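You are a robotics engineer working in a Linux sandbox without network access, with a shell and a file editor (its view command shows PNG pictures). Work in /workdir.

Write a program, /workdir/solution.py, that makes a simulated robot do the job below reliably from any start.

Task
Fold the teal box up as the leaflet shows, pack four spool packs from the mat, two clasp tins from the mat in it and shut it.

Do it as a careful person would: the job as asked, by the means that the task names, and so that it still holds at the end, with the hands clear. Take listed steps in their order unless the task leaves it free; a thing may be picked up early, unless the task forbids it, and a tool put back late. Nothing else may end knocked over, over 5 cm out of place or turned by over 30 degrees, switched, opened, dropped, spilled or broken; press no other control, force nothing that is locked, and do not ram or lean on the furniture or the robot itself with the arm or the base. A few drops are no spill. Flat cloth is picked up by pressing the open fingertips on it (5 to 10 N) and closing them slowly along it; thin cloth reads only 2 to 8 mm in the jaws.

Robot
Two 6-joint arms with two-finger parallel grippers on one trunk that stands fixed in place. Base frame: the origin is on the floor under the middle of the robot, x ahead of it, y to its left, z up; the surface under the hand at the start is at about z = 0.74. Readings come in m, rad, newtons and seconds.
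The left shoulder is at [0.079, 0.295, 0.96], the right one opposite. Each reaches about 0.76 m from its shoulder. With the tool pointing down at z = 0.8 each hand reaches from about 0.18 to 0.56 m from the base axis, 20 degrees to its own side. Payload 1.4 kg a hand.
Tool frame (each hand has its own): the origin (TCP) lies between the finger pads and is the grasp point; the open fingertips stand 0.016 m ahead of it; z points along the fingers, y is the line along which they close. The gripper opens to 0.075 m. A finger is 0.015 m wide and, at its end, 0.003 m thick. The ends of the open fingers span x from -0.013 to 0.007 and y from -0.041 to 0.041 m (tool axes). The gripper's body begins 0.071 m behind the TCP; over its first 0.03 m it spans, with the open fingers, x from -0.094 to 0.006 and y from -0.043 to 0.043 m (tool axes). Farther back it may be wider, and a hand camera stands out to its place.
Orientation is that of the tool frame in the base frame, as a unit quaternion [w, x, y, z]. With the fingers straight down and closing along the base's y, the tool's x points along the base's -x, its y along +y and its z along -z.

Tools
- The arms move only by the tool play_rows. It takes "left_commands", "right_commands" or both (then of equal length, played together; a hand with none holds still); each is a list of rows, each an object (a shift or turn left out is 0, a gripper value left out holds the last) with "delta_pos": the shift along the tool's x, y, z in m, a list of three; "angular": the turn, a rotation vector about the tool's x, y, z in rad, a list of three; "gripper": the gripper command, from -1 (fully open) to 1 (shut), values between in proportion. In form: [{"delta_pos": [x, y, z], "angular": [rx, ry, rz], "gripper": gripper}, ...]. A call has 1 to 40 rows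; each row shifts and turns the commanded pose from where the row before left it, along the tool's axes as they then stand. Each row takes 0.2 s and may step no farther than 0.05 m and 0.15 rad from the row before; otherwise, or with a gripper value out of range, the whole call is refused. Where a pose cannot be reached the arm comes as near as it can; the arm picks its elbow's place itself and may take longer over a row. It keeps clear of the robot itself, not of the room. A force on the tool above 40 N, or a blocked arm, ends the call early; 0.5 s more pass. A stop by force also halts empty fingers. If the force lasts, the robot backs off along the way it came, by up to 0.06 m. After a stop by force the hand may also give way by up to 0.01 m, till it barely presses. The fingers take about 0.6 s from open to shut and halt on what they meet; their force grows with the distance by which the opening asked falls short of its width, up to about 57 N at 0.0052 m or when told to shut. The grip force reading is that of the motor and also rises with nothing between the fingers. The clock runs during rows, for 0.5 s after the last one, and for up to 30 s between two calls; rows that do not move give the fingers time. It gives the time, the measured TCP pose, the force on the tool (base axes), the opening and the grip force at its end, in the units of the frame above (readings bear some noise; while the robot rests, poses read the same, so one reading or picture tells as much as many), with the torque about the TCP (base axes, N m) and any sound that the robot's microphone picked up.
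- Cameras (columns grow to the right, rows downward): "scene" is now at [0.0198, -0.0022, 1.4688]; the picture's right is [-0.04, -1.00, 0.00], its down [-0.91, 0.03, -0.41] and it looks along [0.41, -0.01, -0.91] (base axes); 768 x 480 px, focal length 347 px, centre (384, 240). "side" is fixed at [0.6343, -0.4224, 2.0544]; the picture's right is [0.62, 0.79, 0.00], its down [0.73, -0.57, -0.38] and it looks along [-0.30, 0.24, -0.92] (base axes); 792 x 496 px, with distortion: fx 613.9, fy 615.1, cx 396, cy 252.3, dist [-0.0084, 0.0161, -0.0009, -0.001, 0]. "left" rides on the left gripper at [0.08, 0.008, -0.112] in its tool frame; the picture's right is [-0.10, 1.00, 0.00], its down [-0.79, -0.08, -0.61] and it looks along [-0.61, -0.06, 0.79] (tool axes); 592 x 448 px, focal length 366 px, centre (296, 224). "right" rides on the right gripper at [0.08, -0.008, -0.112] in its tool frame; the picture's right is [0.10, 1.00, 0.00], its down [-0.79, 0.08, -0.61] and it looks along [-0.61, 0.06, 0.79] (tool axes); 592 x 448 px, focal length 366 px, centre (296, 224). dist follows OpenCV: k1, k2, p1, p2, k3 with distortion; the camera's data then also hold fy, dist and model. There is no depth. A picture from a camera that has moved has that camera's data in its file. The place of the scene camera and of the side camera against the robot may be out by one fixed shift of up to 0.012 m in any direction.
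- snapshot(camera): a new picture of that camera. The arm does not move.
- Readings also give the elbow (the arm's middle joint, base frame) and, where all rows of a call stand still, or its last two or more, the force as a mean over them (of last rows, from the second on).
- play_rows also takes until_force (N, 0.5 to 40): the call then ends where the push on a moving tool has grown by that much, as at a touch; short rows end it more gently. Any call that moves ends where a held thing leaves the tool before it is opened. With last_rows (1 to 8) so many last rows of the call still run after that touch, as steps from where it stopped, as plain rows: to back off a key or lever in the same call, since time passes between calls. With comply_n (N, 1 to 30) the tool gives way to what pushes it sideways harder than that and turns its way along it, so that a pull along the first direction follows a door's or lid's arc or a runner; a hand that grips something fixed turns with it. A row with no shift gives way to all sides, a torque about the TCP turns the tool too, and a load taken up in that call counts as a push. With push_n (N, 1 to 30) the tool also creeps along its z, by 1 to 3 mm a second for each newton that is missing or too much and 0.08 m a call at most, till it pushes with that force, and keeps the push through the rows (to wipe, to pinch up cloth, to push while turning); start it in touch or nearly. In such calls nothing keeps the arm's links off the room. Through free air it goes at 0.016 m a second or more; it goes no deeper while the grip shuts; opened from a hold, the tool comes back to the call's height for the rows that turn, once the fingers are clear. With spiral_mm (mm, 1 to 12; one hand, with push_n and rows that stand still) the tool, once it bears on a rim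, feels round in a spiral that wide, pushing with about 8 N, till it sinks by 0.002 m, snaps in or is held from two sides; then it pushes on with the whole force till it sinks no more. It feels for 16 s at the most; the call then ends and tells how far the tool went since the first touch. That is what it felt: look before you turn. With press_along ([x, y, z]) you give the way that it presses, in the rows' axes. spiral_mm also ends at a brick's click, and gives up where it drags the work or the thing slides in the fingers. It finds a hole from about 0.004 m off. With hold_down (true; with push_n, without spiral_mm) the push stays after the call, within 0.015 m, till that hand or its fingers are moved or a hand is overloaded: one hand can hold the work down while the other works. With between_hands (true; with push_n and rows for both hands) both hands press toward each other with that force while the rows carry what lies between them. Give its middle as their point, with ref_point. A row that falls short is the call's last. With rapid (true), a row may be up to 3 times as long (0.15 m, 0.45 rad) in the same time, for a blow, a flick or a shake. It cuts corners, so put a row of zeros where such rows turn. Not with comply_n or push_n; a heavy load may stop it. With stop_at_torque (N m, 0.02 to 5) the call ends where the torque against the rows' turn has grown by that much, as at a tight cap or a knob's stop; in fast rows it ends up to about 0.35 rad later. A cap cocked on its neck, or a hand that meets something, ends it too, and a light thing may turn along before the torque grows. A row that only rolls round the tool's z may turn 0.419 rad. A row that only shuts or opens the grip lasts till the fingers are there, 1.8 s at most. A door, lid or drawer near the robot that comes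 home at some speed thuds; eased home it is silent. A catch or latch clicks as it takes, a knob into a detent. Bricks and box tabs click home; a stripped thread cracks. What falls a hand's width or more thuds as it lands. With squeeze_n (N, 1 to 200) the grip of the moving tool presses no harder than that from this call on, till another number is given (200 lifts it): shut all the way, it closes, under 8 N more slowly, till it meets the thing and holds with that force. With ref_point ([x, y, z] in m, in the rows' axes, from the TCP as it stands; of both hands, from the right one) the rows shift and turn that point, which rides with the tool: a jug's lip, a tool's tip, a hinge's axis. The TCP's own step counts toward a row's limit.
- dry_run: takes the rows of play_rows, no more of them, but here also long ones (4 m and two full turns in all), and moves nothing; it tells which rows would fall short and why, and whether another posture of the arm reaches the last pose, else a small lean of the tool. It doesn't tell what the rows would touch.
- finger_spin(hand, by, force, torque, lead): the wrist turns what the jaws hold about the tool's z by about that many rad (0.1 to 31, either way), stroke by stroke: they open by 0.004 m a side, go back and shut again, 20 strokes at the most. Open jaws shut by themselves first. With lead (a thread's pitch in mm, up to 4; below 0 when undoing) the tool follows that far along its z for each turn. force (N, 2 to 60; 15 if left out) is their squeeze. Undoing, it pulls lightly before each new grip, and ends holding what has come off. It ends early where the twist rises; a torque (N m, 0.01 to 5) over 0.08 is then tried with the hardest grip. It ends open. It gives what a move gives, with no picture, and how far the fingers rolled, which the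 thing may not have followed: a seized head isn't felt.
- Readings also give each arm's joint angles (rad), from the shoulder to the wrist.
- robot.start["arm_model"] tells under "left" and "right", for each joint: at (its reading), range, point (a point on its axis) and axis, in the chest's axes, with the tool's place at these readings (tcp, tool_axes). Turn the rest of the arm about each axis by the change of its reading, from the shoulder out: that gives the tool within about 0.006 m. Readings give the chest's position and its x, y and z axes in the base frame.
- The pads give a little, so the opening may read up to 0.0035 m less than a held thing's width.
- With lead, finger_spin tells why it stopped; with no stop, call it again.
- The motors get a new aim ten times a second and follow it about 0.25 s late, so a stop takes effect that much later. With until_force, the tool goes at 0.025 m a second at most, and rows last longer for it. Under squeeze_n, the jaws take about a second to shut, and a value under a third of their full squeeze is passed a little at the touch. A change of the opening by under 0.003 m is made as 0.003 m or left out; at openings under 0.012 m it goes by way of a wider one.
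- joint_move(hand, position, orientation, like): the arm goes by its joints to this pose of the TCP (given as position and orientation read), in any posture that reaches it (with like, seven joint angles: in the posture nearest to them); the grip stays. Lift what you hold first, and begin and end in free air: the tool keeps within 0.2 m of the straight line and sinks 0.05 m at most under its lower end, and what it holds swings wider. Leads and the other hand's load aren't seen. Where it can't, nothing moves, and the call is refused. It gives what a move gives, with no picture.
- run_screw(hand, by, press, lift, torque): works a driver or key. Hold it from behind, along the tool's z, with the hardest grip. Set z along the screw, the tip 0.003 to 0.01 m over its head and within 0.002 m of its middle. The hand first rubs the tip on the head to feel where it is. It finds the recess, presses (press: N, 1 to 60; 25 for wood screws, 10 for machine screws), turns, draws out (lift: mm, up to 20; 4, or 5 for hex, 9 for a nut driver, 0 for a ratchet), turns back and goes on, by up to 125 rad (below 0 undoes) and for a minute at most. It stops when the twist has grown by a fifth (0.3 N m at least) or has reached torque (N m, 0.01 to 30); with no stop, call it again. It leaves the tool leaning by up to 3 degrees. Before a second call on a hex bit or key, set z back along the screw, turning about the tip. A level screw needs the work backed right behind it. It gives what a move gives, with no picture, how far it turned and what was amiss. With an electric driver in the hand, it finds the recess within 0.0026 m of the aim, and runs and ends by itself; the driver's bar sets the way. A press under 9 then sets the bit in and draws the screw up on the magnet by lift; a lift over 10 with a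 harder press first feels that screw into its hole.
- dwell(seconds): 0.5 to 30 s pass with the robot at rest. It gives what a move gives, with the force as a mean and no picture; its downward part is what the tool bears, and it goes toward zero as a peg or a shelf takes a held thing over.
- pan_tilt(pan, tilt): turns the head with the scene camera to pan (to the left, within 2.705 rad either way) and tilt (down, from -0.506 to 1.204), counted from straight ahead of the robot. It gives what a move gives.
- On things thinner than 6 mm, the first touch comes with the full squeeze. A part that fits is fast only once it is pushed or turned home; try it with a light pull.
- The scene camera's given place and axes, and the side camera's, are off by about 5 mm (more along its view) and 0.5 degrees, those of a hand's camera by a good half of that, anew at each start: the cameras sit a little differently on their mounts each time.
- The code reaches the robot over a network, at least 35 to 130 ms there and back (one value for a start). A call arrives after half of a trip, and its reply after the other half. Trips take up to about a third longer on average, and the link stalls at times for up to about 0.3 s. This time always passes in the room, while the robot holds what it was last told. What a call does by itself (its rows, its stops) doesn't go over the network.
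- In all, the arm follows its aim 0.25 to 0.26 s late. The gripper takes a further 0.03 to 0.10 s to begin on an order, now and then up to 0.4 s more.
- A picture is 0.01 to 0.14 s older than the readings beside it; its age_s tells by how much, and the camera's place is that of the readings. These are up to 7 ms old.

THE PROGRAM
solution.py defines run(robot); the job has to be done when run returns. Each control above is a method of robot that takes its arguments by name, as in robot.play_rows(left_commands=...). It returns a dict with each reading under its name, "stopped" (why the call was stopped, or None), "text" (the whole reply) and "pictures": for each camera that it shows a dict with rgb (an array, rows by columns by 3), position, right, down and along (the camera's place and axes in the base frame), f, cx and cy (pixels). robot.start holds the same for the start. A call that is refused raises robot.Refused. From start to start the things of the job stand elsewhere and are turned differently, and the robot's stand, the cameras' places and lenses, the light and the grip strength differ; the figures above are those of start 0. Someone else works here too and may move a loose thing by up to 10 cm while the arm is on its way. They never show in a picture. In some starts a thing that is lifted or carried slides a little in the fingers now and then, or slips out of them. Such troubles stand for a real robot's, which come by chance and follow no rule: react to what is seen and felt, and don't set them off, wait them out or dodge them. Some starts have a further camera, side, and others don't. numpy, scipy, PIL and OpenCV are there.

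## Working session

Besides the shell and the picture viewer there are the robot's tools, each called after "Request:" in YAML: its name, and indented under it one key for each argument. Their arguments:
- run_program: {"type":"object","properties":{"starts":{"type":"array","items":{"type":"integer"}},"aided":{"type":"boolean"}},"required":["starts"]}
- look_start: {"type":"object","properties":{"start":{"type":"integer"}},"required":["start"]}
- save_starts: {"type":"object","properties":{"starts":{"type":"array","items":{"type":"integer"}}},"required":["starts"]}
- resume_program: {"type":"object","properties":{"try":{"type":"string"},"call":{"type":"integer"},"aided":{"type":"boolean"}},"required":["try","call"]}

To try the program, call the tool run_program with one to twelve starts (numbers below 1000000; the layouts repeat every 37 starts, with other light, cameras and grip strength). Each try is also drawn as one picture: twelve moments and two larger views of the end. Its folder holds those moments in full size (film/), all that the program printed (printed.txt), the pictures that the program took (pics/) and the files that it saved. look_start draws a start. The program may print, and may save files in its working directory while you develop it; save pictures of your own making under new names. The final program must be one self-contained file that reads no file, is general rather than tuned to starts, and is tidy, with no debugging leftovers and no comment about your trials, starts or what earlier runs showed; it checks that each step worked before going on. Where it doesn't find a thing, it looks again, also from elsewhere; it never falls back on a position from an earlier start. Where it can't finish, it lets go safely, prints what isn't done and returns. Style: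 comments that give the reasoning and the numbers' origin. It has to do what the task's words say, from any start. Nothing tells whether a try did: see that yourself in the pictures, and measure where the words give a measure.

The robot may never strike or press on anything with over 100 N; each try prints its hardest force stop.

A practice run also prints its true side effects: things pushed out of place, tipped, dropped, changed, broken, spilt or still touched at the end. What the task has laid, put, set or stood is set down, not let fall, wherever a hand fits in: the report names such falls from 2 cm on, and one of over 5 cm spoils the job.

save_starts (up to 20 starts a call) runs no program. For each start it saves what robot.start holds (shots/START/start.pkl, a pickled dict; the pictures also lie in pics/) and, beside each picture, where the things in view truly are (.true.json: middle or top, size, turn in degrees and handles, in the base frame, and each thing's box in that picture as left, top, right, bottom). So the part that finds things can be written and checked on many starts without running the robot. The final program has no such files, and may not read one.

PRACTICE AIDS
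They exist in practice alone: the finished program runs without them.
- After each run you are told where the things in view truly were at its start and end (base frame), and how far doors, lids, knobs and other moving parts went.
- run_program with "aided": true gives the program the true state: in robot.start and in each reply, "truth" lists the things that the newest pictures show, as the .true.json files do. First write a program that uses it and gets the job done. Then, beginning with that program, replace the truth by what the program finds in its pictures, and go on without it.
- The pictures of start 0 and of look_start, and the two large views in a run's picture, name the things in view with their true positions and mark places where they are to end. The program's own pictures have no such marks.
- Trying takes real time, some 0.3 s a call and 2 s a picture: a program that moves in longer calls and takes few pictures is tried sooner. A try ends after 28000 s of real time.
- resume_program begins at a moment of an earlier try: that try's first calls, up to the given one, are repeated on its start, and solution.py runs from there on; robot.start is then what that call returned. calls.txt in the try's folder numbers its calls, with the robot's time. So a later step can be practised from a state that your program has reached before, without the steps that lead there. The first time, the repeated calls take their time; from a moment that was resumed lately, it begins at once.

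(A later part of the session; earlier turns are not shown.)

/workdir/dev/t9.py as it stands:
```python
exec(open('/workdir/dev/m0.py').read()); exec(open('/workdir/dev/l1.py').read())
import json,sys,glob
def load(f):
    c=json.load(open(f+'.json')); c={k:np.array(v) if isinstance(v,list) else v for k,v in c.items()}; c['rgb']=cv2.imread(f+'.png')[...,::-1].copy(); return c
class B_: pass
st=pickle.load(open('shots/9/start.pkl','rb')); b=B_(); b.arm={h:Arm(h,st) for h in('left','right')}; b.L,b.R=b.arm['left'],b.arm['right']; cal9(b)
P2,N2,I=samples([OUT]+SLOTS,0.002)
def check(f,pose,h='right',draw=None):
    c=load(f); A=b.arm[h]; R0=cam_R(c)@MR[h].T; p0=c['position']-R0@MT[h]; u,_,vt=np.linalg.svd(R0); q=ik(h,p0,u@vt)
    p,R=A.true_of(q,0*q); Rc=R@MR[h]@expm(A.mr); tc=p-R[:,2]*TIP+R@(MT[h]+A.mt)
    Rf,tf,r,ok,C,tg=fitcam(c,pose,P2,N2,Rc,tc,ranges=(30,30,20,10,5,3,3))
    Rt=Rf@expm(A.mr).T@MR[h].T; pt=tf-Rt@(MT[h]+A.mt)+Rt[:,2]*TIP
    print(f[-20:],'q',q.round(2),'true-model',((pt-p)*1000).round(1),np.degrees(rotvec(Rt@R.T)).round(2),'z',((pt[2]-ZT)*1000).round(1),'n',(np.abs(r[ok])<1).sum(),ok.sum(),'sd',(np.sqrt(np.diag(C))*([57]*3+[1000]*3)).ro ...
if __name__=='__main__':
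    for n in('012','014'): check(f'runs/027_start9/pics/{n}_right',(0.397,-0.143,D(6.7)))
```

View /workdir/runs/096_start9/film.png

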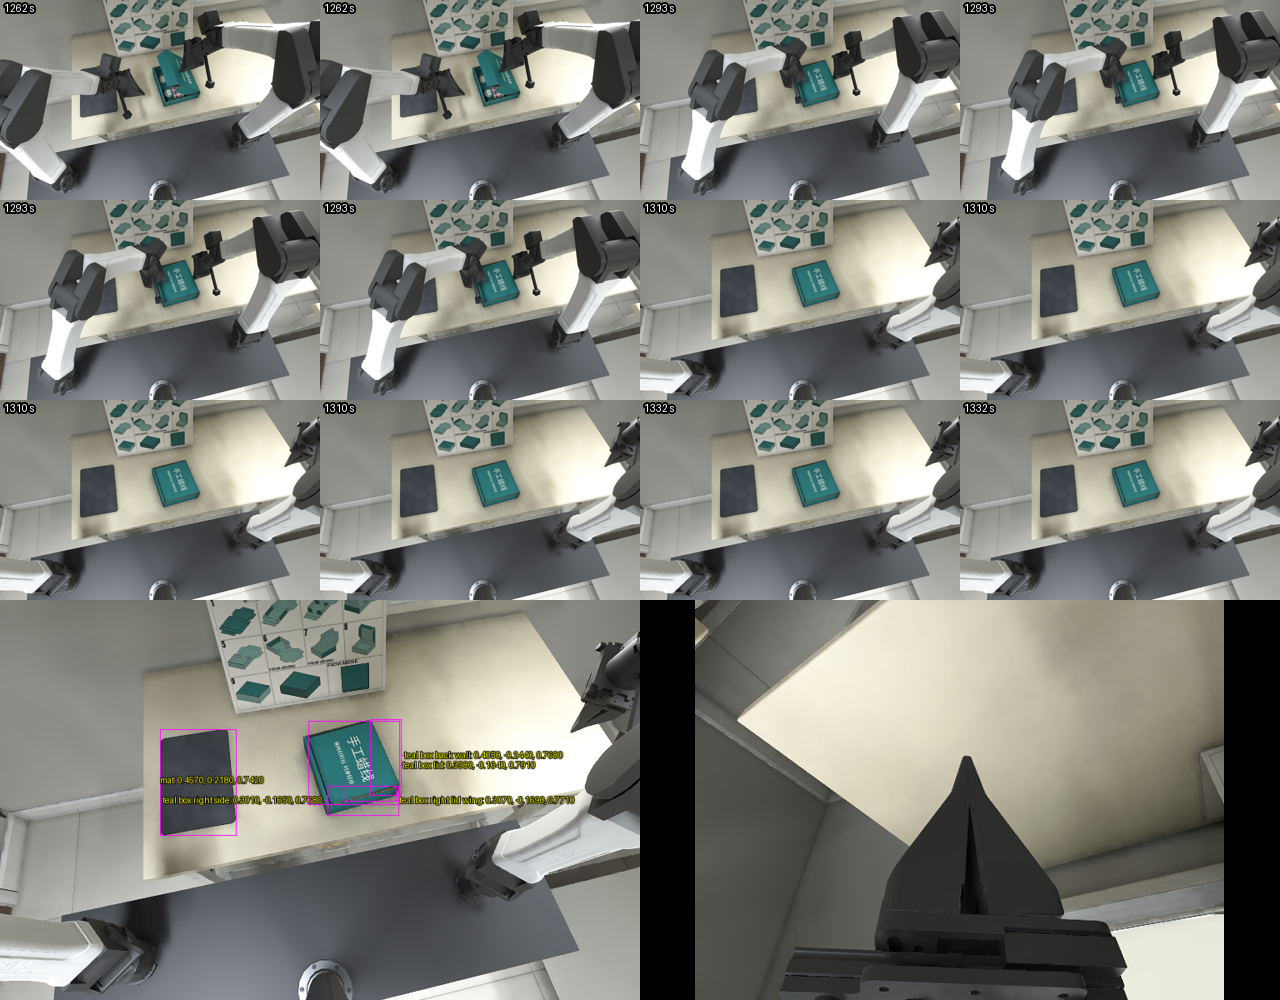

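```bash
cd /workdir; ls runs/096_start9/pics; cat dev/m0.py; cat dev/mon.py
```

```text
601_scene.json
601_scene.png
602_left.json
602_left.png
603_right.json
603_right.png
605_left.json
605_left.png
608_scene.json
608_scene.png
exec(open('/workdir/dev/k0.py').read())
np.set_printoptions(precision=4,suppress=True,linewidth=200)
HALF=np.array([(0.0355,0.1973),(0.038,0.2002),(0.069,0.2002),(0.071,0.1973),(0.0906,0.1973),(0.0935,0.1463),(0.0935,0.1400),(0.098,0.1400),(0.098,0.092),(0.0965,0.0845),(0.0995,0.0845),(0.0995,0.1424),(0.1375,0.1424),(0.1475,0.124),(0.1475,0.0835),(0.1495,0.0835),
 (0.1495,-0.0835),(0.1475,-0.0835),(0.1475,-0.124),(0.1375,-0.1424),(0.0995,-0.1424),(0.0995,-0.0845),(0.0965,-0.0845),(0.0965,-0.14),(0.093,-0.14),(0.093,-0.146),(0.101,-0.1474),(0.110,-0.153),(0.1194,-0.164),(0.1367,-0.1946),(0.1367,-0.2778),(0.093,-0.295),(0.093,-0.303),(0.0876,-0.303),(0.0757,-0.3473)])
OUT=np.vstack([HALF,HALF[::-1]*[-1,1]])
SLOTS=[np.array([(s*0.035,0.0772),(s*0.0715,0.0772),(s*0.0715,0.082),(s*0.035,0.082)])[::-s] for s in (1,-1)]
def cam_R(c): return np.array([c['right'],c['down'],c['along']]).T
def project(c,P,R=None,t=None):
    R=cam_R(c) if R is None else R; t=c['position'] if t is None else t
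    X=(P-t)@R; z=np.maximum(X[...,2],1e-3); return np.stack([c['cx']-0.5+c['f']*X[...,0]/z,c['cy']-0.5+c['f']*X[...,1]/z],-1)
def tealness(rgb):
    a=rgb.astype(np.float32); return (a[...,1]+a[...,2])/2-a[...,0]
def toworld(uv,pose,z=0.743):
    c,s=np.cos(pose[2]),np.sin(pose[2]); return np.c_[pose[0]+c*uv[:,0]-s*uv[:,1],pose[1]+s*uv[:,0]+c*uv[:,1],np.full(len(uv),z)]
def samples(polys,step=0.004):
    P=[];N=[];I=[]
    for k,poly in enumerate(polys):
        for i in range(len(poly)):
            a,b=poly[i],poly[(i+1)%len(poly)]; L=np.linalg.norm(b-a); n=int(L/step)
            for j in range(n):
                P.append(a+(b-a)*(j+.5)/n); d=(b-a)/L; N.append([-d[1],d[0]]); I.append((k,i))
    return np.array(P),np.array(N),np.array(I)
def search(T,V,px,nrm,rng,thr=8):
    s=np.arange(-rng-3,rng+3.01,0.5); X=px[:,None]+nrm[:,None]*s[None,:,None]; X=X.astype(np.float32)
    t=cv2.remap(T,X[...,0],X[...,1],cv2.INTER_LINEAR,borderValue=np.nan); v=cv2.remap(V,X[...,0],X[...,1],cv2.INTER_LINEAR)
    g=np.nan_to_num(t[:,4:-8]-t[:,8:-4],nan=0); g=np.where(v[:,12:]>0,g,0); ss=s[6:-6]
    k=np.argmax(g*np.exp(-(ss/rng)**2*0.5),1).clip(1,len(ss)-2); i=np.arange(len(k)); a,b,c=g[i,k-1],g[i,k],g[i,k+1]
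    off=ss[k]+0.5*np.clip(0.5*(a-c)/np.minimum(a-2*b+c,-1e-6),-1,1)
    return off,b>thr
def fitcam(c,pose,P2,N2,R=None,t=None,ranges=(40,40,25,15,8,4,3,3)):
    T=cv2.GaussianBlur(tealness(c['rgb']),(0,0),0.7); V=((c['rgb'][...,0]>95)|(T>15)).astype(np.float32)
    R=cam_R(c) if R is None else R; u,_,vt=np.linalg.svd(R); R=u@vt; t=c['position'].copy() if t is None else t
    P=toworld(P2,pose); Pn=toworld(P2+N2*1e-4,pose); Pt=toworld(P2+N2[:,::-1]*[1,-1]*1e-4,pose); x=np.zeros(6); R0,t0=R,t
    for rg in ranges:
        px=project(c,P,R,t); tn=project(c,Pt,R,t)-px; n=tn[:,::-1]*[1,-1]; n/=np.linalg.norm(n,axis=1)[:,None]; n*=np.sign(((project(c,Pn,R,t)-px)*n).sum(1))[:,None]
        off,ok=search(T,V,px.clip(-1000,2000),n,rg); ok&=((P-t)@R)[:,2]>0.02
        tg=px+n*off[:,None]
        for it in range(5):
            f=lambda x:((project(c,P,R0@expm(x[:3]),t0+x[3:])-tg)*n).sum(1)
            r=f(x); J=np.array([(f(x+np.eye(6)[i]*1e-5)-r)/1e-5 for i in range(6)]).T
            sg=max(0.5,rg/4); w=ok/(1+(r/sg)**2)/sg**2*0.2; L=np.diag(1/np.array([.06]*3+[.015]*3)**2)
            Hh=J.T@(J*w[:,None])+L; x=x-np.linalg.solve(Hh,J.T@(w*r)+L@x)
        R,t=R0@expm(x[:3]),t0+x[3:]
    r=f(x); return R,t,r,ok,np.linalg.inv(Hh),tg
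import sys,glob,cv2,numpy as np
# usage: mon.py run cam(s) [first last] [cols] -> view/a.png
run=glob.glob(f'/workdir/runs/{sys.argv[1]}*')[0]; cams=sys.argv[2].split(',')
a,b=(int(sys.argv[3]),int(sys.argv[4])) if len(sys.argv)>4 else (1,9999); cols=int(sys.argv[5]) if len(sys.argv)>5 else 3
fs=[f for f in sorted(glob.glob(run+'/pics/*.png')) if f.split('_')[-1][:-4] in cams and a<=int(f.split('/')[-1].split('_')[0])<=b]
w=min(592,1776//cols); h=int(w*448/592); ims=[]
for f in fs:
    im=cv2.imread(f)
    if 'scene' in f: im=im[110:362,218:551]
    if 'side' in f: im=im[150:440,240:623]
    im=cv2.resize(im,(w,h),interpolation=cv2.INTER_CUBIC if im.shape[1]<w else cv2.INTER_AREA); cv2.putText(im,f.split('/')[-1][:-4],(3,16),0,0.55,(0,255,255),2); ims.append(im)
while len(ims)%cols: ims.append(ims[0]*0)
cv2.imwrite('/workdir/view/a.png',np.vstack([np.hstack(ims[i:i+cols]) for i in range(0,len(ims),cols)])); print(len(fs))
```

```bash
cd /workdir; cat dev/t20.py; python3 dev/t20.py; cat dev/t13.py; ls shots/9 shots/9/pics
```

```text
import json,glob,numpy as np
for n in range(37):
    th={}
    for f in glob.glob(f'/workdir/shots/{n}/pics/*.true.json'):
        for t in json.load(open(f))['things']: th[t['name'],tuple(t.get('centre',t.get('top',[])))]=t
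    T=list(th.values()); g=lambda k:[t for t in T if t['name']==k]
    b=g('teal box'); m=[t for t in T if 'mat' in t['name']]; l=[t for t in T if 'leaf' in t['name']]
    it=np.array([t['centre'] for t in g('spool pack')+g('clasp tin')])
    f=lambda t:'(%.0f %.0f %.0f)'%(t[0]['centre'][0]*1000,t[0]['centre'][1]*1000,(t[0].get('yaw',0)+90)%180-90) if t else '-'
    print(n,'box',f(b),'mat',f(m),'leaf',f(l),'items',len(it),'x %.0f..%.0f y %.0f..%.0f'%(it[:,0].min()*1e3,it[:,0].max()*1e3,it[:,1].min()*1e3,it[:,1].max()*1e3),'side' if glob.glob(f'/workdir/shots/{n}/pics/*side.png') else '')
print(set(t['name'] for t in T)); print(g('spool pack')[0],g('clasp tin')[0],l[:1],m[:1])
0 box (339 -163 -22) mat (352 160 81) leaf - items 6 x 257..446 y 100..220 side
1 box (434 -230 1) mat - leaf - items 6 x 359..545 y 55..169 side
2 box (476 -126 10) mat (507 207 80) leaf - items 6 x 412..602 y 145..268 side
3 box (349 -203 14) mat - leaf - items 6 x 368..551 y 114..222 side
4 box (399 -215 10) mat (413 157 86) leaf - items 6 x 322..503 y 105..210 side
5 box (398 -197 24) mat (385 142 77) leaf - items 6 x 289..481 y 77..207 side
6 box (430 -85 -23) mat (413 268 -82) leaf - items 6 x 319..506 y 210..327 side
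7 box (479 -304 -6) mat - leaf - items 6 x 379..562 y -3..104 side
8 box (472 -91 -12) mat - leaf - items 6 x 425..606 y 180..283 side
9 box (397 -143 7) mat (457 218 89) leaf - items 6 x 368..547 y 169..267 side
10 box (405 -212 7) mat - leaf - items 6 x 316..498 y 126..232 side
11 box (385 -275 -2) mat (356 29 -85) leaf - items 6 x 264..448 y -26..84 side
12 box (422 -184 -21) mat (467 138 -80) leaf - items 6 x 372..563 y 76..200 side
13 box (489 -252 -21) mat (530 118 78) leaf - items 6 x 434..626 y 55..182 side
14 box (458 -199 -6) mat (490 147 88) leaf - items 6 x 400..580 y 96..197 side
15 box (406 -151 1) mat - leaf - items 6 x 359..541 y 151..257 side
16 box (532 -230 -25) mat (512 138 88) leaf - items 6 x 422..601 y 88..187 side
17 box (483 -115 -13) mat (526 206 -90) leaf - items 6 x 438..614 y 159..253 side
18 box (496 -102 -17) mat - leaf - items 6 x 427..621 y 146..278 side
19 box (486 -226 -3) mat - leaf - items 6 x 426..604 y 54..151 side
20 box (482 -147 17) mat (518 211 -80) leaf - items 6 x 423..613 y 149..273 side
21 box (433 -264 -9) mat - leaf - items 6 x 299..481 y 30..136 side
22 box (485 -140 3) mat - leaf - items 6 x 432..628 y 144..288 side
23 box (429 -212 -30) mat (456 107 71) leaf - items 6 x 358..554 y 34..179 side
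24 box (329 -153 15) mat (373 153 88) leaf - items 6 x 284..463 y 103..203 side
25 box (427 -149 -23) mat (399 228 -84) leaf - items 6 x 306..491 y 172..283 side
26 box (488 -292 13) mat (568 59 -82) leaf - items 6 x 475..662 y -1..118 side
27 box (532 -216 -25) mat - leaf - items 6 x 429..618 y 105..227 side
28 box (410 -137 -11) mat - leaf - items 6 x 343..523 y 151..253 side
29 box (528 -120 -12) mat - leaf - items 6 x 462..656 y 135..271 side
30 box (466 -220 10) mat - leaf - items 6 x 381..569 y 38..158 side
31 box (335 -193 -26) mat (361 152 83) leaf - items 6 x 268..454 y 95..209 side
32 box (362 -269 -1) mat (400 115 -90) leaf - items 6 x 312..488 y 67..162 side
33 box (388 -264 7) mat - leaf - items 6 x 366..552 y 62..177 side
34 box (506 -214 -20) mat - leaf - items 6 x 425..606 y 75..179 side
35 box (442 -265 -25) mat - leaf - items 6 x 335..529 y -5..132 side
36 box (367 -198 5) mat (369 181 88) leaf - items 6 x 280..459 y 131..231 side
{'teal box front wall', 'teal box inner wall', 'teal box inside', 'teal box right back ear', 'clasp tin', 'teal box left front ear', 'teal box wall top', 'teal box right front ear', 'teal box right side', 'mat', 'teal box', 'spool pack'}
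{'name': 'spool pack', 'centre': [0.368, 0.134, 0.759], 'size': [0.058, 0.044, 0.029], 'yaw': -86.0, 'tilt': 0, 'foot_top_z': [0.745, 0.774], 'box': [195, 58, 277, 130]} {'name': 'clasp tin', 'centre': [0.456, 0.131, 0.756], 'size': [0.043, 0.043, 0.023], 'yaw': -92.0, 'tilt': 0, 'foot_top_z': [0.745, 0.768], 'box': [231, 160, 276, 207]} [] [{'name': 'mat', 'centre': [0.369, 0.181, 0.742], 'size': [0.176, 0.27, 0.005], 'yaw': -92.0, 'tilt': 0, 'foot_top_z': [0.74, 0.745], 'box': [170, 0, 405, 216]}]
exec(open('/workdir/dev/t9.py').read().split("def check")[0])
from scipy.optimize import least_squares
pose=(0.397,-0.143,np.arctan2(0.435-0.377,0.466+0.028)); np.set_printoptions(precision=2)
S=np.array([0,0.0015,0.0005,0.009,0.009,0]); LA=np.array([0.003,0.0005,0,0.001,0.001,0]); FL=np.array([0,0,0.001,0.008,0.010,0.010])
for h in('left','right'):
    A=b.arm[h]; data=[]
    if h=='left':
        for hh,qc,r in pickle.load(open('runs/006_start9/log.pkl','rb')):
            if hh!=h: continue
            c=r['pictures'][h]; R0=cam_R(c)@MR[h].T; p0=c['position']-R0@MT[h]; u,_,vt=np.linalg.svd(R0); q=ik(h,p0,u@vt)
            p,R=A.true_of(q,0*q); Rf,tf,rr,ok,C,tg=fitcam(c,pose,P2,N2,R@MR[h]@expm(A.mr),p-R[:,2]*TIP+R@(MT[h]+A.mt),ranges=(20,10,5,3,3))
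            if (np.abs(rr[ok])<1).sum()>100: data.append(dict(q=q,qc=qc[h],Rf=Rf,tf=tf,C=C))
    else: data=[d for i,d in enumerate(pickle.load(open('view/poses9.pkl','rb'))) if d['tag'] not in('027',) and i not in(23,27,28,29,31) and d['q'][2]>-1.05]
    for d in data: d['g']=gtorque(h,d['q']); d['W']=np.linalg.cholesky(np.linalg.inv(d['C']+np.diag([.002]*3+[.0006]*3)**2)).T
    def res(d,x):
        e=d['qc']-d['q']; q=d['q']+x[:6]+S*d['g']-LA*np.tanh(e/0.005)-FL*e*KP; J=jac(h,q); q=q+J.T@np.linalg.solve(J@J.T+np.eye(6)*1e-4,np.r_[x[12:15],0,0,0])
        p,R=fk(h,q); return np.r_[rotvec((R@MR[h]@expm(x[6:9])).T@d['Rf']),d['tf']-p-R@(MT[h]+x[9:12])]
    s=least_squares(lambda x:np.r_[np.concatenate([d['W']@res(d,x) for d in data]),x[:6]/0.1,x[6:9]/0.01,x[9:12]/0.005,x[12:15]/0.05],np.zeros(15),loss='soft_l1',x_scale='jac'); x=s.x
    r=np.array([res(d,x) for d in data]); print(h,len(data),'cost %.0f'%s.cost,'dq',np.degrees(x[:6]).tolist().__repr__()[:0],np.degrees(x[:6]),'mr',np.degrees(x[6:9]),'mt',x[9:12]*1000,'s',x[12:]*1000,'med',np.median(np.abs(np.degrees(r[:,:3])),0),np.median(np.abs(r[:,3:]),0)*1000,'\n',(np.linalg.norm(r[:,3:],axis=1)*1000).round(0))
shots/9:
pics
start.pkl

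shots/9/pics:
000_left.json
000_left.png
000_left.true.json
000_right.json
000_right.png
000_right.true.json
000_scene.json
000_scene.png
000_scene.true.json
000_side.json
000_side.png
000_side.true.json
```

```bash
cd /workdir; python3 - <<'E'
import cv2,numpy as np
ims=[]
for n in (0,2,7,11,13,16,23,26,27,29,31,34):
    im=cv2.imread(f'shots/{n}/pics/000_scene.png'); im=cv2.resize(im,(576,360),interpolation=cv2.INTER_AREA); cv2.putText(im,str(n),(5,25),0,0.9,(0,255,255),2); ims.append(im)
cv2.imwrite('view/a.png',np.vstack([np.hstack(ims[i:i+3]) for i in range(0,12,3)]))
E
```

```text
(no output)
```

View /workdir/view/a.png

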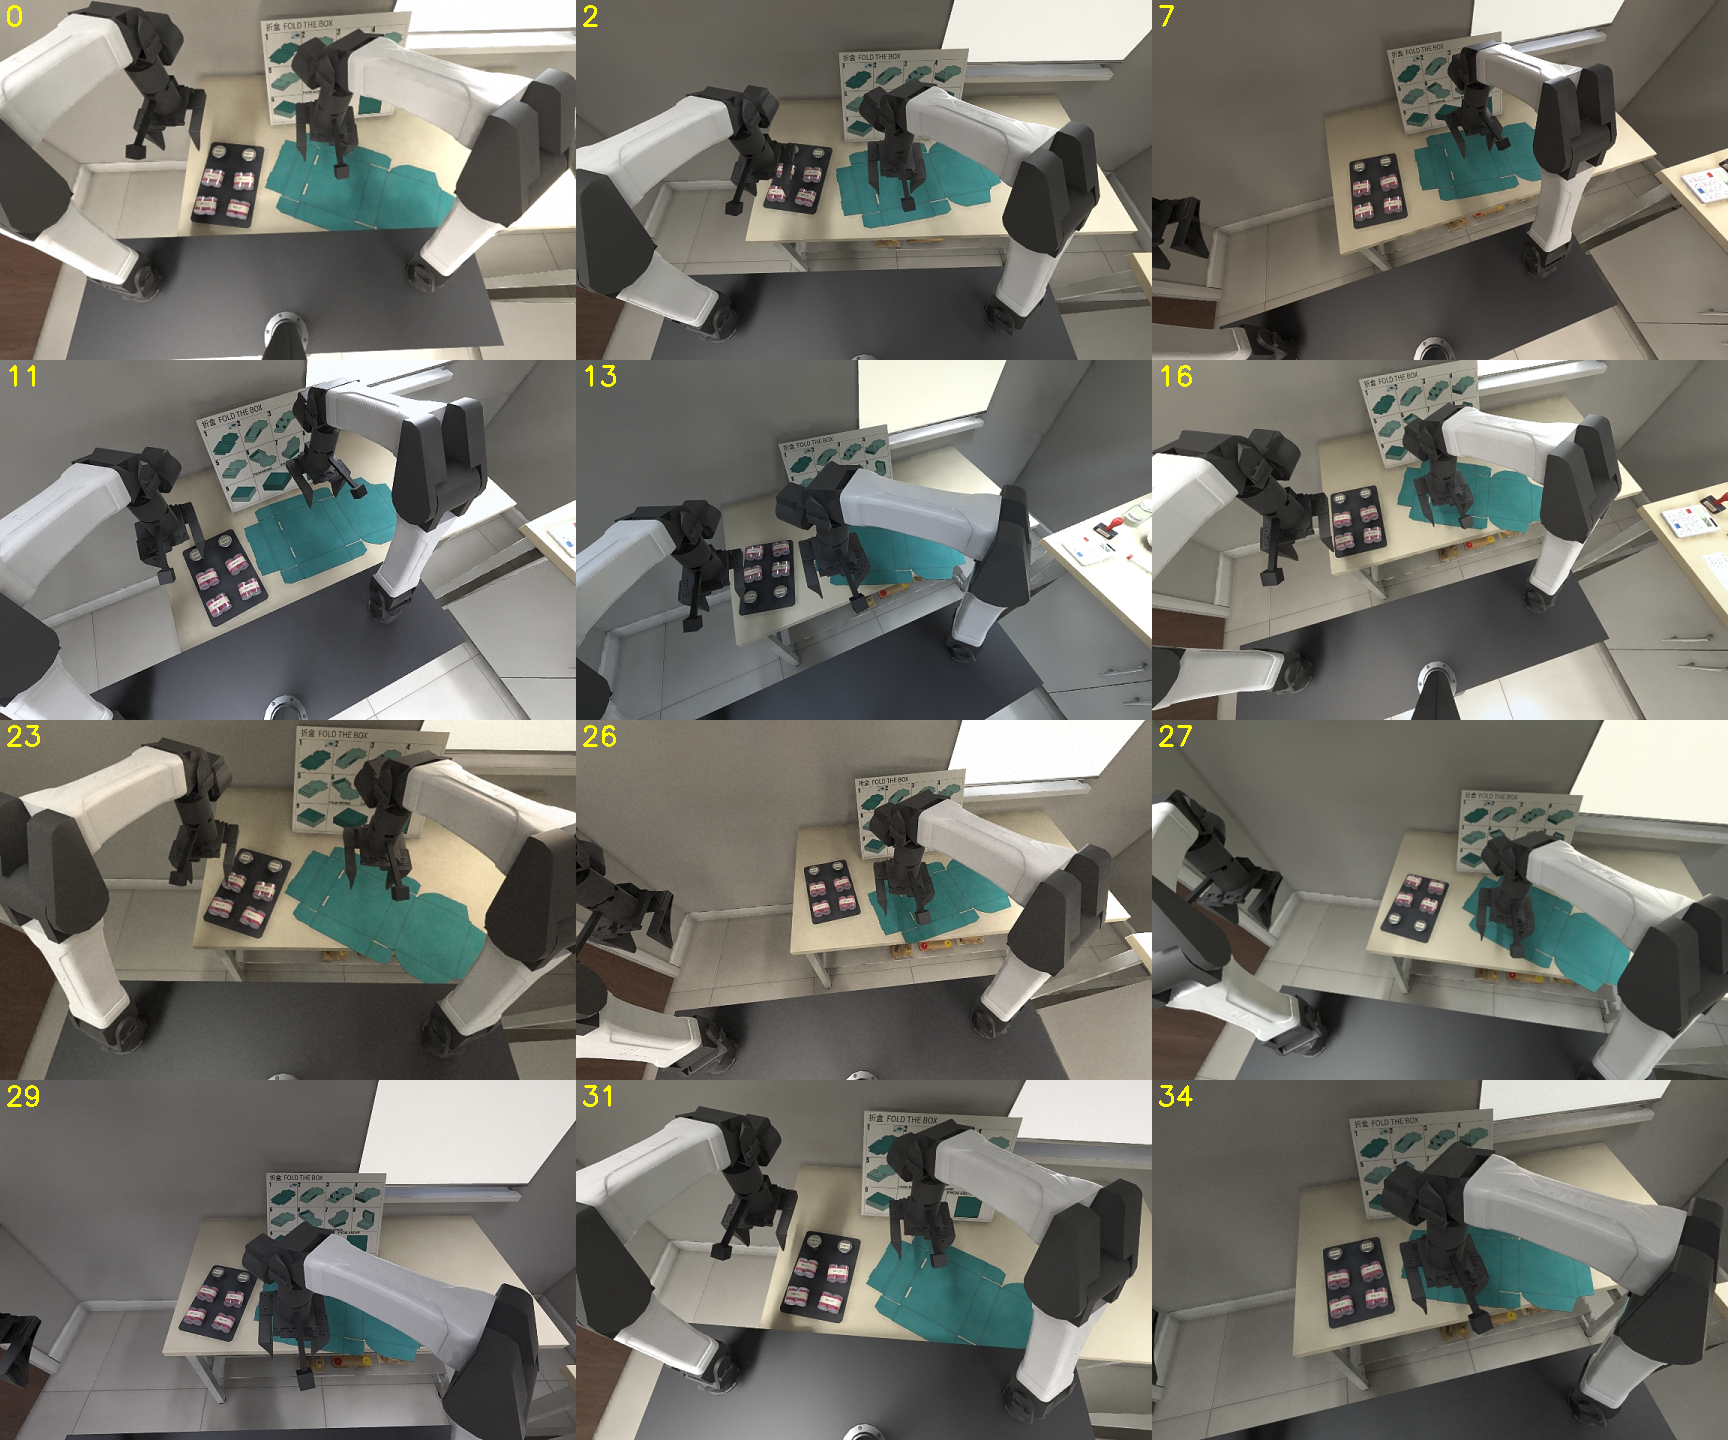

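```bash
cd /workdir; for r in runs/0[5-9]*; do n=$(ls $r/pics 2>/dev/null | grep -c png); [ $n -gt 0 ] && echo -n "$(basename $r | cut -c1-3):$(ls $r/pics | grep png | sed 's/.png//;s/_scene/S/;s/_left/L/;s/_right/R/;s/_side/D/' | tr '\n' ',') "; done; echo; python3 - <<'E'
import cv2,numpy as np,glob
fs=[sorted(glob.glob(f'runs/{r}*/pics/*{c}.png'))[k] for r,c,k in (('059','scene',-1),('070','scene',-1),('088','scene',-1),('083','left',-1),('096','left',-1),('096','right',-1))]
ims=[]
for f in fs:
    im=cv2.imread(f)
    if 'scene' in f: im=cv2.resize(im[110:334,250:546],(592,448),interpolation=cv2.INTER_CUBIC)
    ims.append(im)
cv2.imwrite('view/a.png',np.vstack([np.hstack(ims[i:i+3]) for i in (0,3)]))
E
```

```text
050:031R,032S, 060:141S, 061:209S,210D, 062:240S,241D, 064:242L,244L, 065:248L,250L, 069:247S,258S,270S, 070:344L,347L, 071:346L,348L, 073:361L,375S, 075:351L, 076:365S, 077:368S, 080:347L,349L,352S, 083:354L,356L,359S, 084:360L,362L,365S, 085:375L, 088:404S, 089:534S, 092:596S, 093:599S, 094:603S, 095:000L,000R,000S,000D, 095:000L,000R,000S,000D, 095:000L,000R,000S,000D, 095:000L,000R,000S,000D, 096:601S,602L,603R,605L,608S, Traceback (most recent call last):
  File "<stdin>", line 2, in <module>
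IndexError: list index out of range
```

View /workdir/view/a.png

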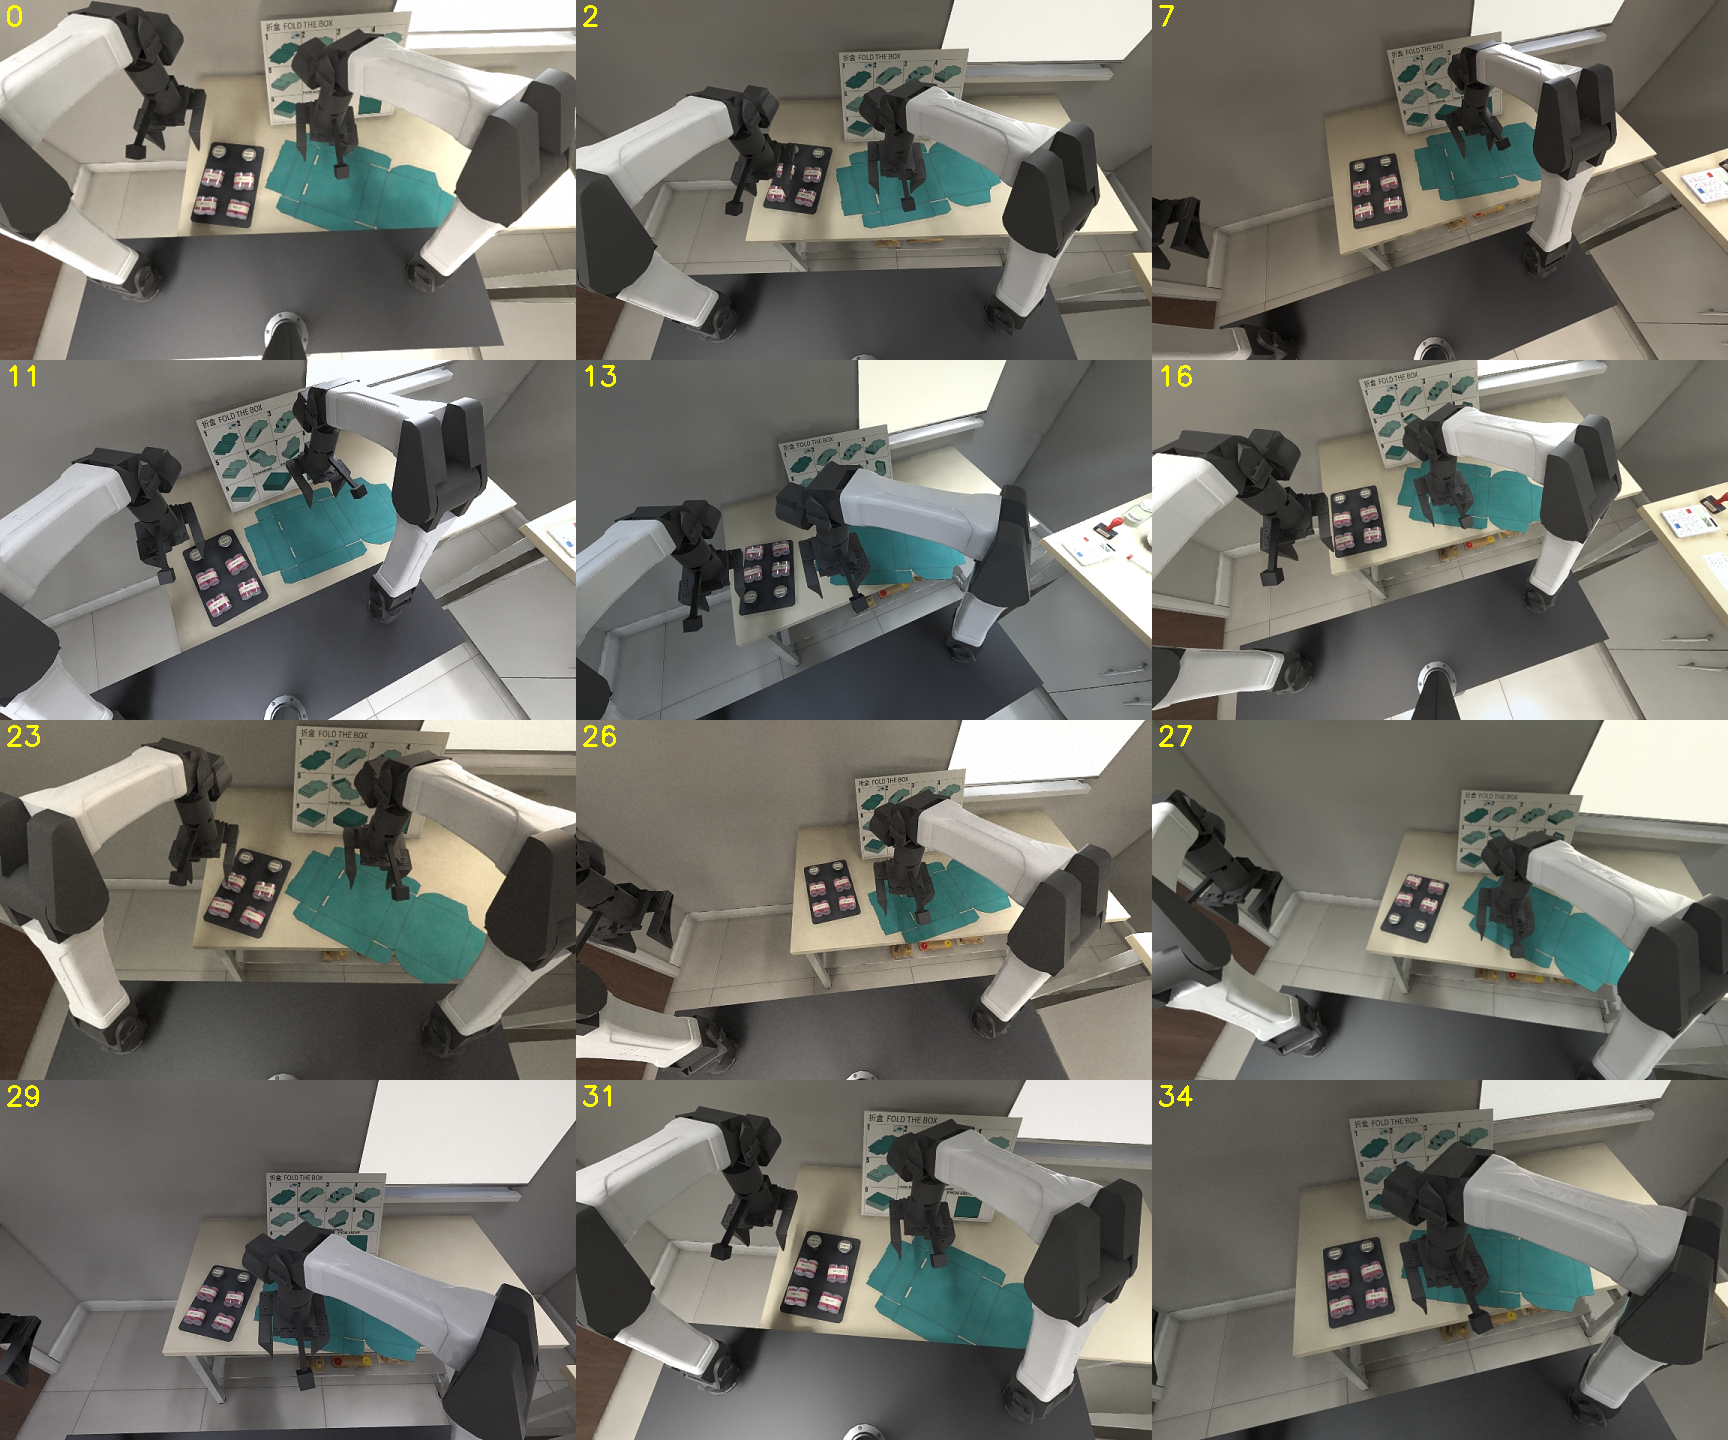

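```bash
cd /workdir; python3 - <<'E'
import cv2,numpy as np,glob
fs=[sorted(glob.glob(f'runs/{r}*/pics/*{c}.png'))[k] for r,c,k in (('060','scene',-1),('080','scene',-1),('088','scene',-1),('080','left',0),('096','left',-1),('096','right',-1))]
ims=[]
for f in fs:
    im=cv2.imread(f)
    if 'scene' in f: im=cv2.resize(im[110:334,250:546],(592,448),interpolation=cv2.INTER_CUBIC)
    ims.append(im)
cv2.imwrite('view/a.png',np.vstack([np.hstack(ims[i:i+3]) for i in (0,3)])); print('ok')
E
grep -n "pan_tilt\|def run" -A12 dev/e6.py | head -50
```

```text
ok
1:def run(robot):
2-    np.set_printoptions(precision=4,suppress=True,linewidth=200)
3-    b=Bot(robot); cal9(b)
4:    b.jgo(left=PARK['left'],right=PARK['right']); robot.pan_tilt(pan=-0.2,tilt=1.0); b.snap('scene')
5-    B=true_frame(b)
6-    R=Rz(D(10))@DOWN
7-    b.jgo(right=(B.p(0.05,0,0.03),R,0.075)); b.go(right=(B.p(0.05,0,-0.006),R),v=0.005)
8-    b.go(right=(B.p(-0.03,-0.0,-0.006),R),v=0.008); b.go(right=(B.p(-0.03,-0.0,0.05),R)); b.say('dragged','right')
9-    b.jgo(right=PARK['right']); b.snap('scene'); B=true_frame(b)
10-    Rl=Rz(D(-60))@Ry(D(-25))@DOWN
11-    b.jgo(left=(B.p(-0.02,0.065,0.03),Rl,0.075)); b.go(left=(B.p(-0.02,0.065,0.003),Rl),v=0.005); b.go(left=(B.p(-0.02,0.065,-0.008),Rl),v=0.005); b.say('hold','left')
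12-    for tilt,over in ((-12,0.012),(0,0.012),(10,0.012)):
13-        print('tilt',tilt,over)
14-        R=expm(B.v*D(tilt))@tool(-B.z,-B.u)
15-        def P(u,z): return (B.p(u,-0.06,z)-R[:,0]*0.004,R,0.0)
16-        b.jgo(right=P(0.160,0.03)); b.go(right=P(0.160,0.0),v=0.005); b.say('down','right')
```

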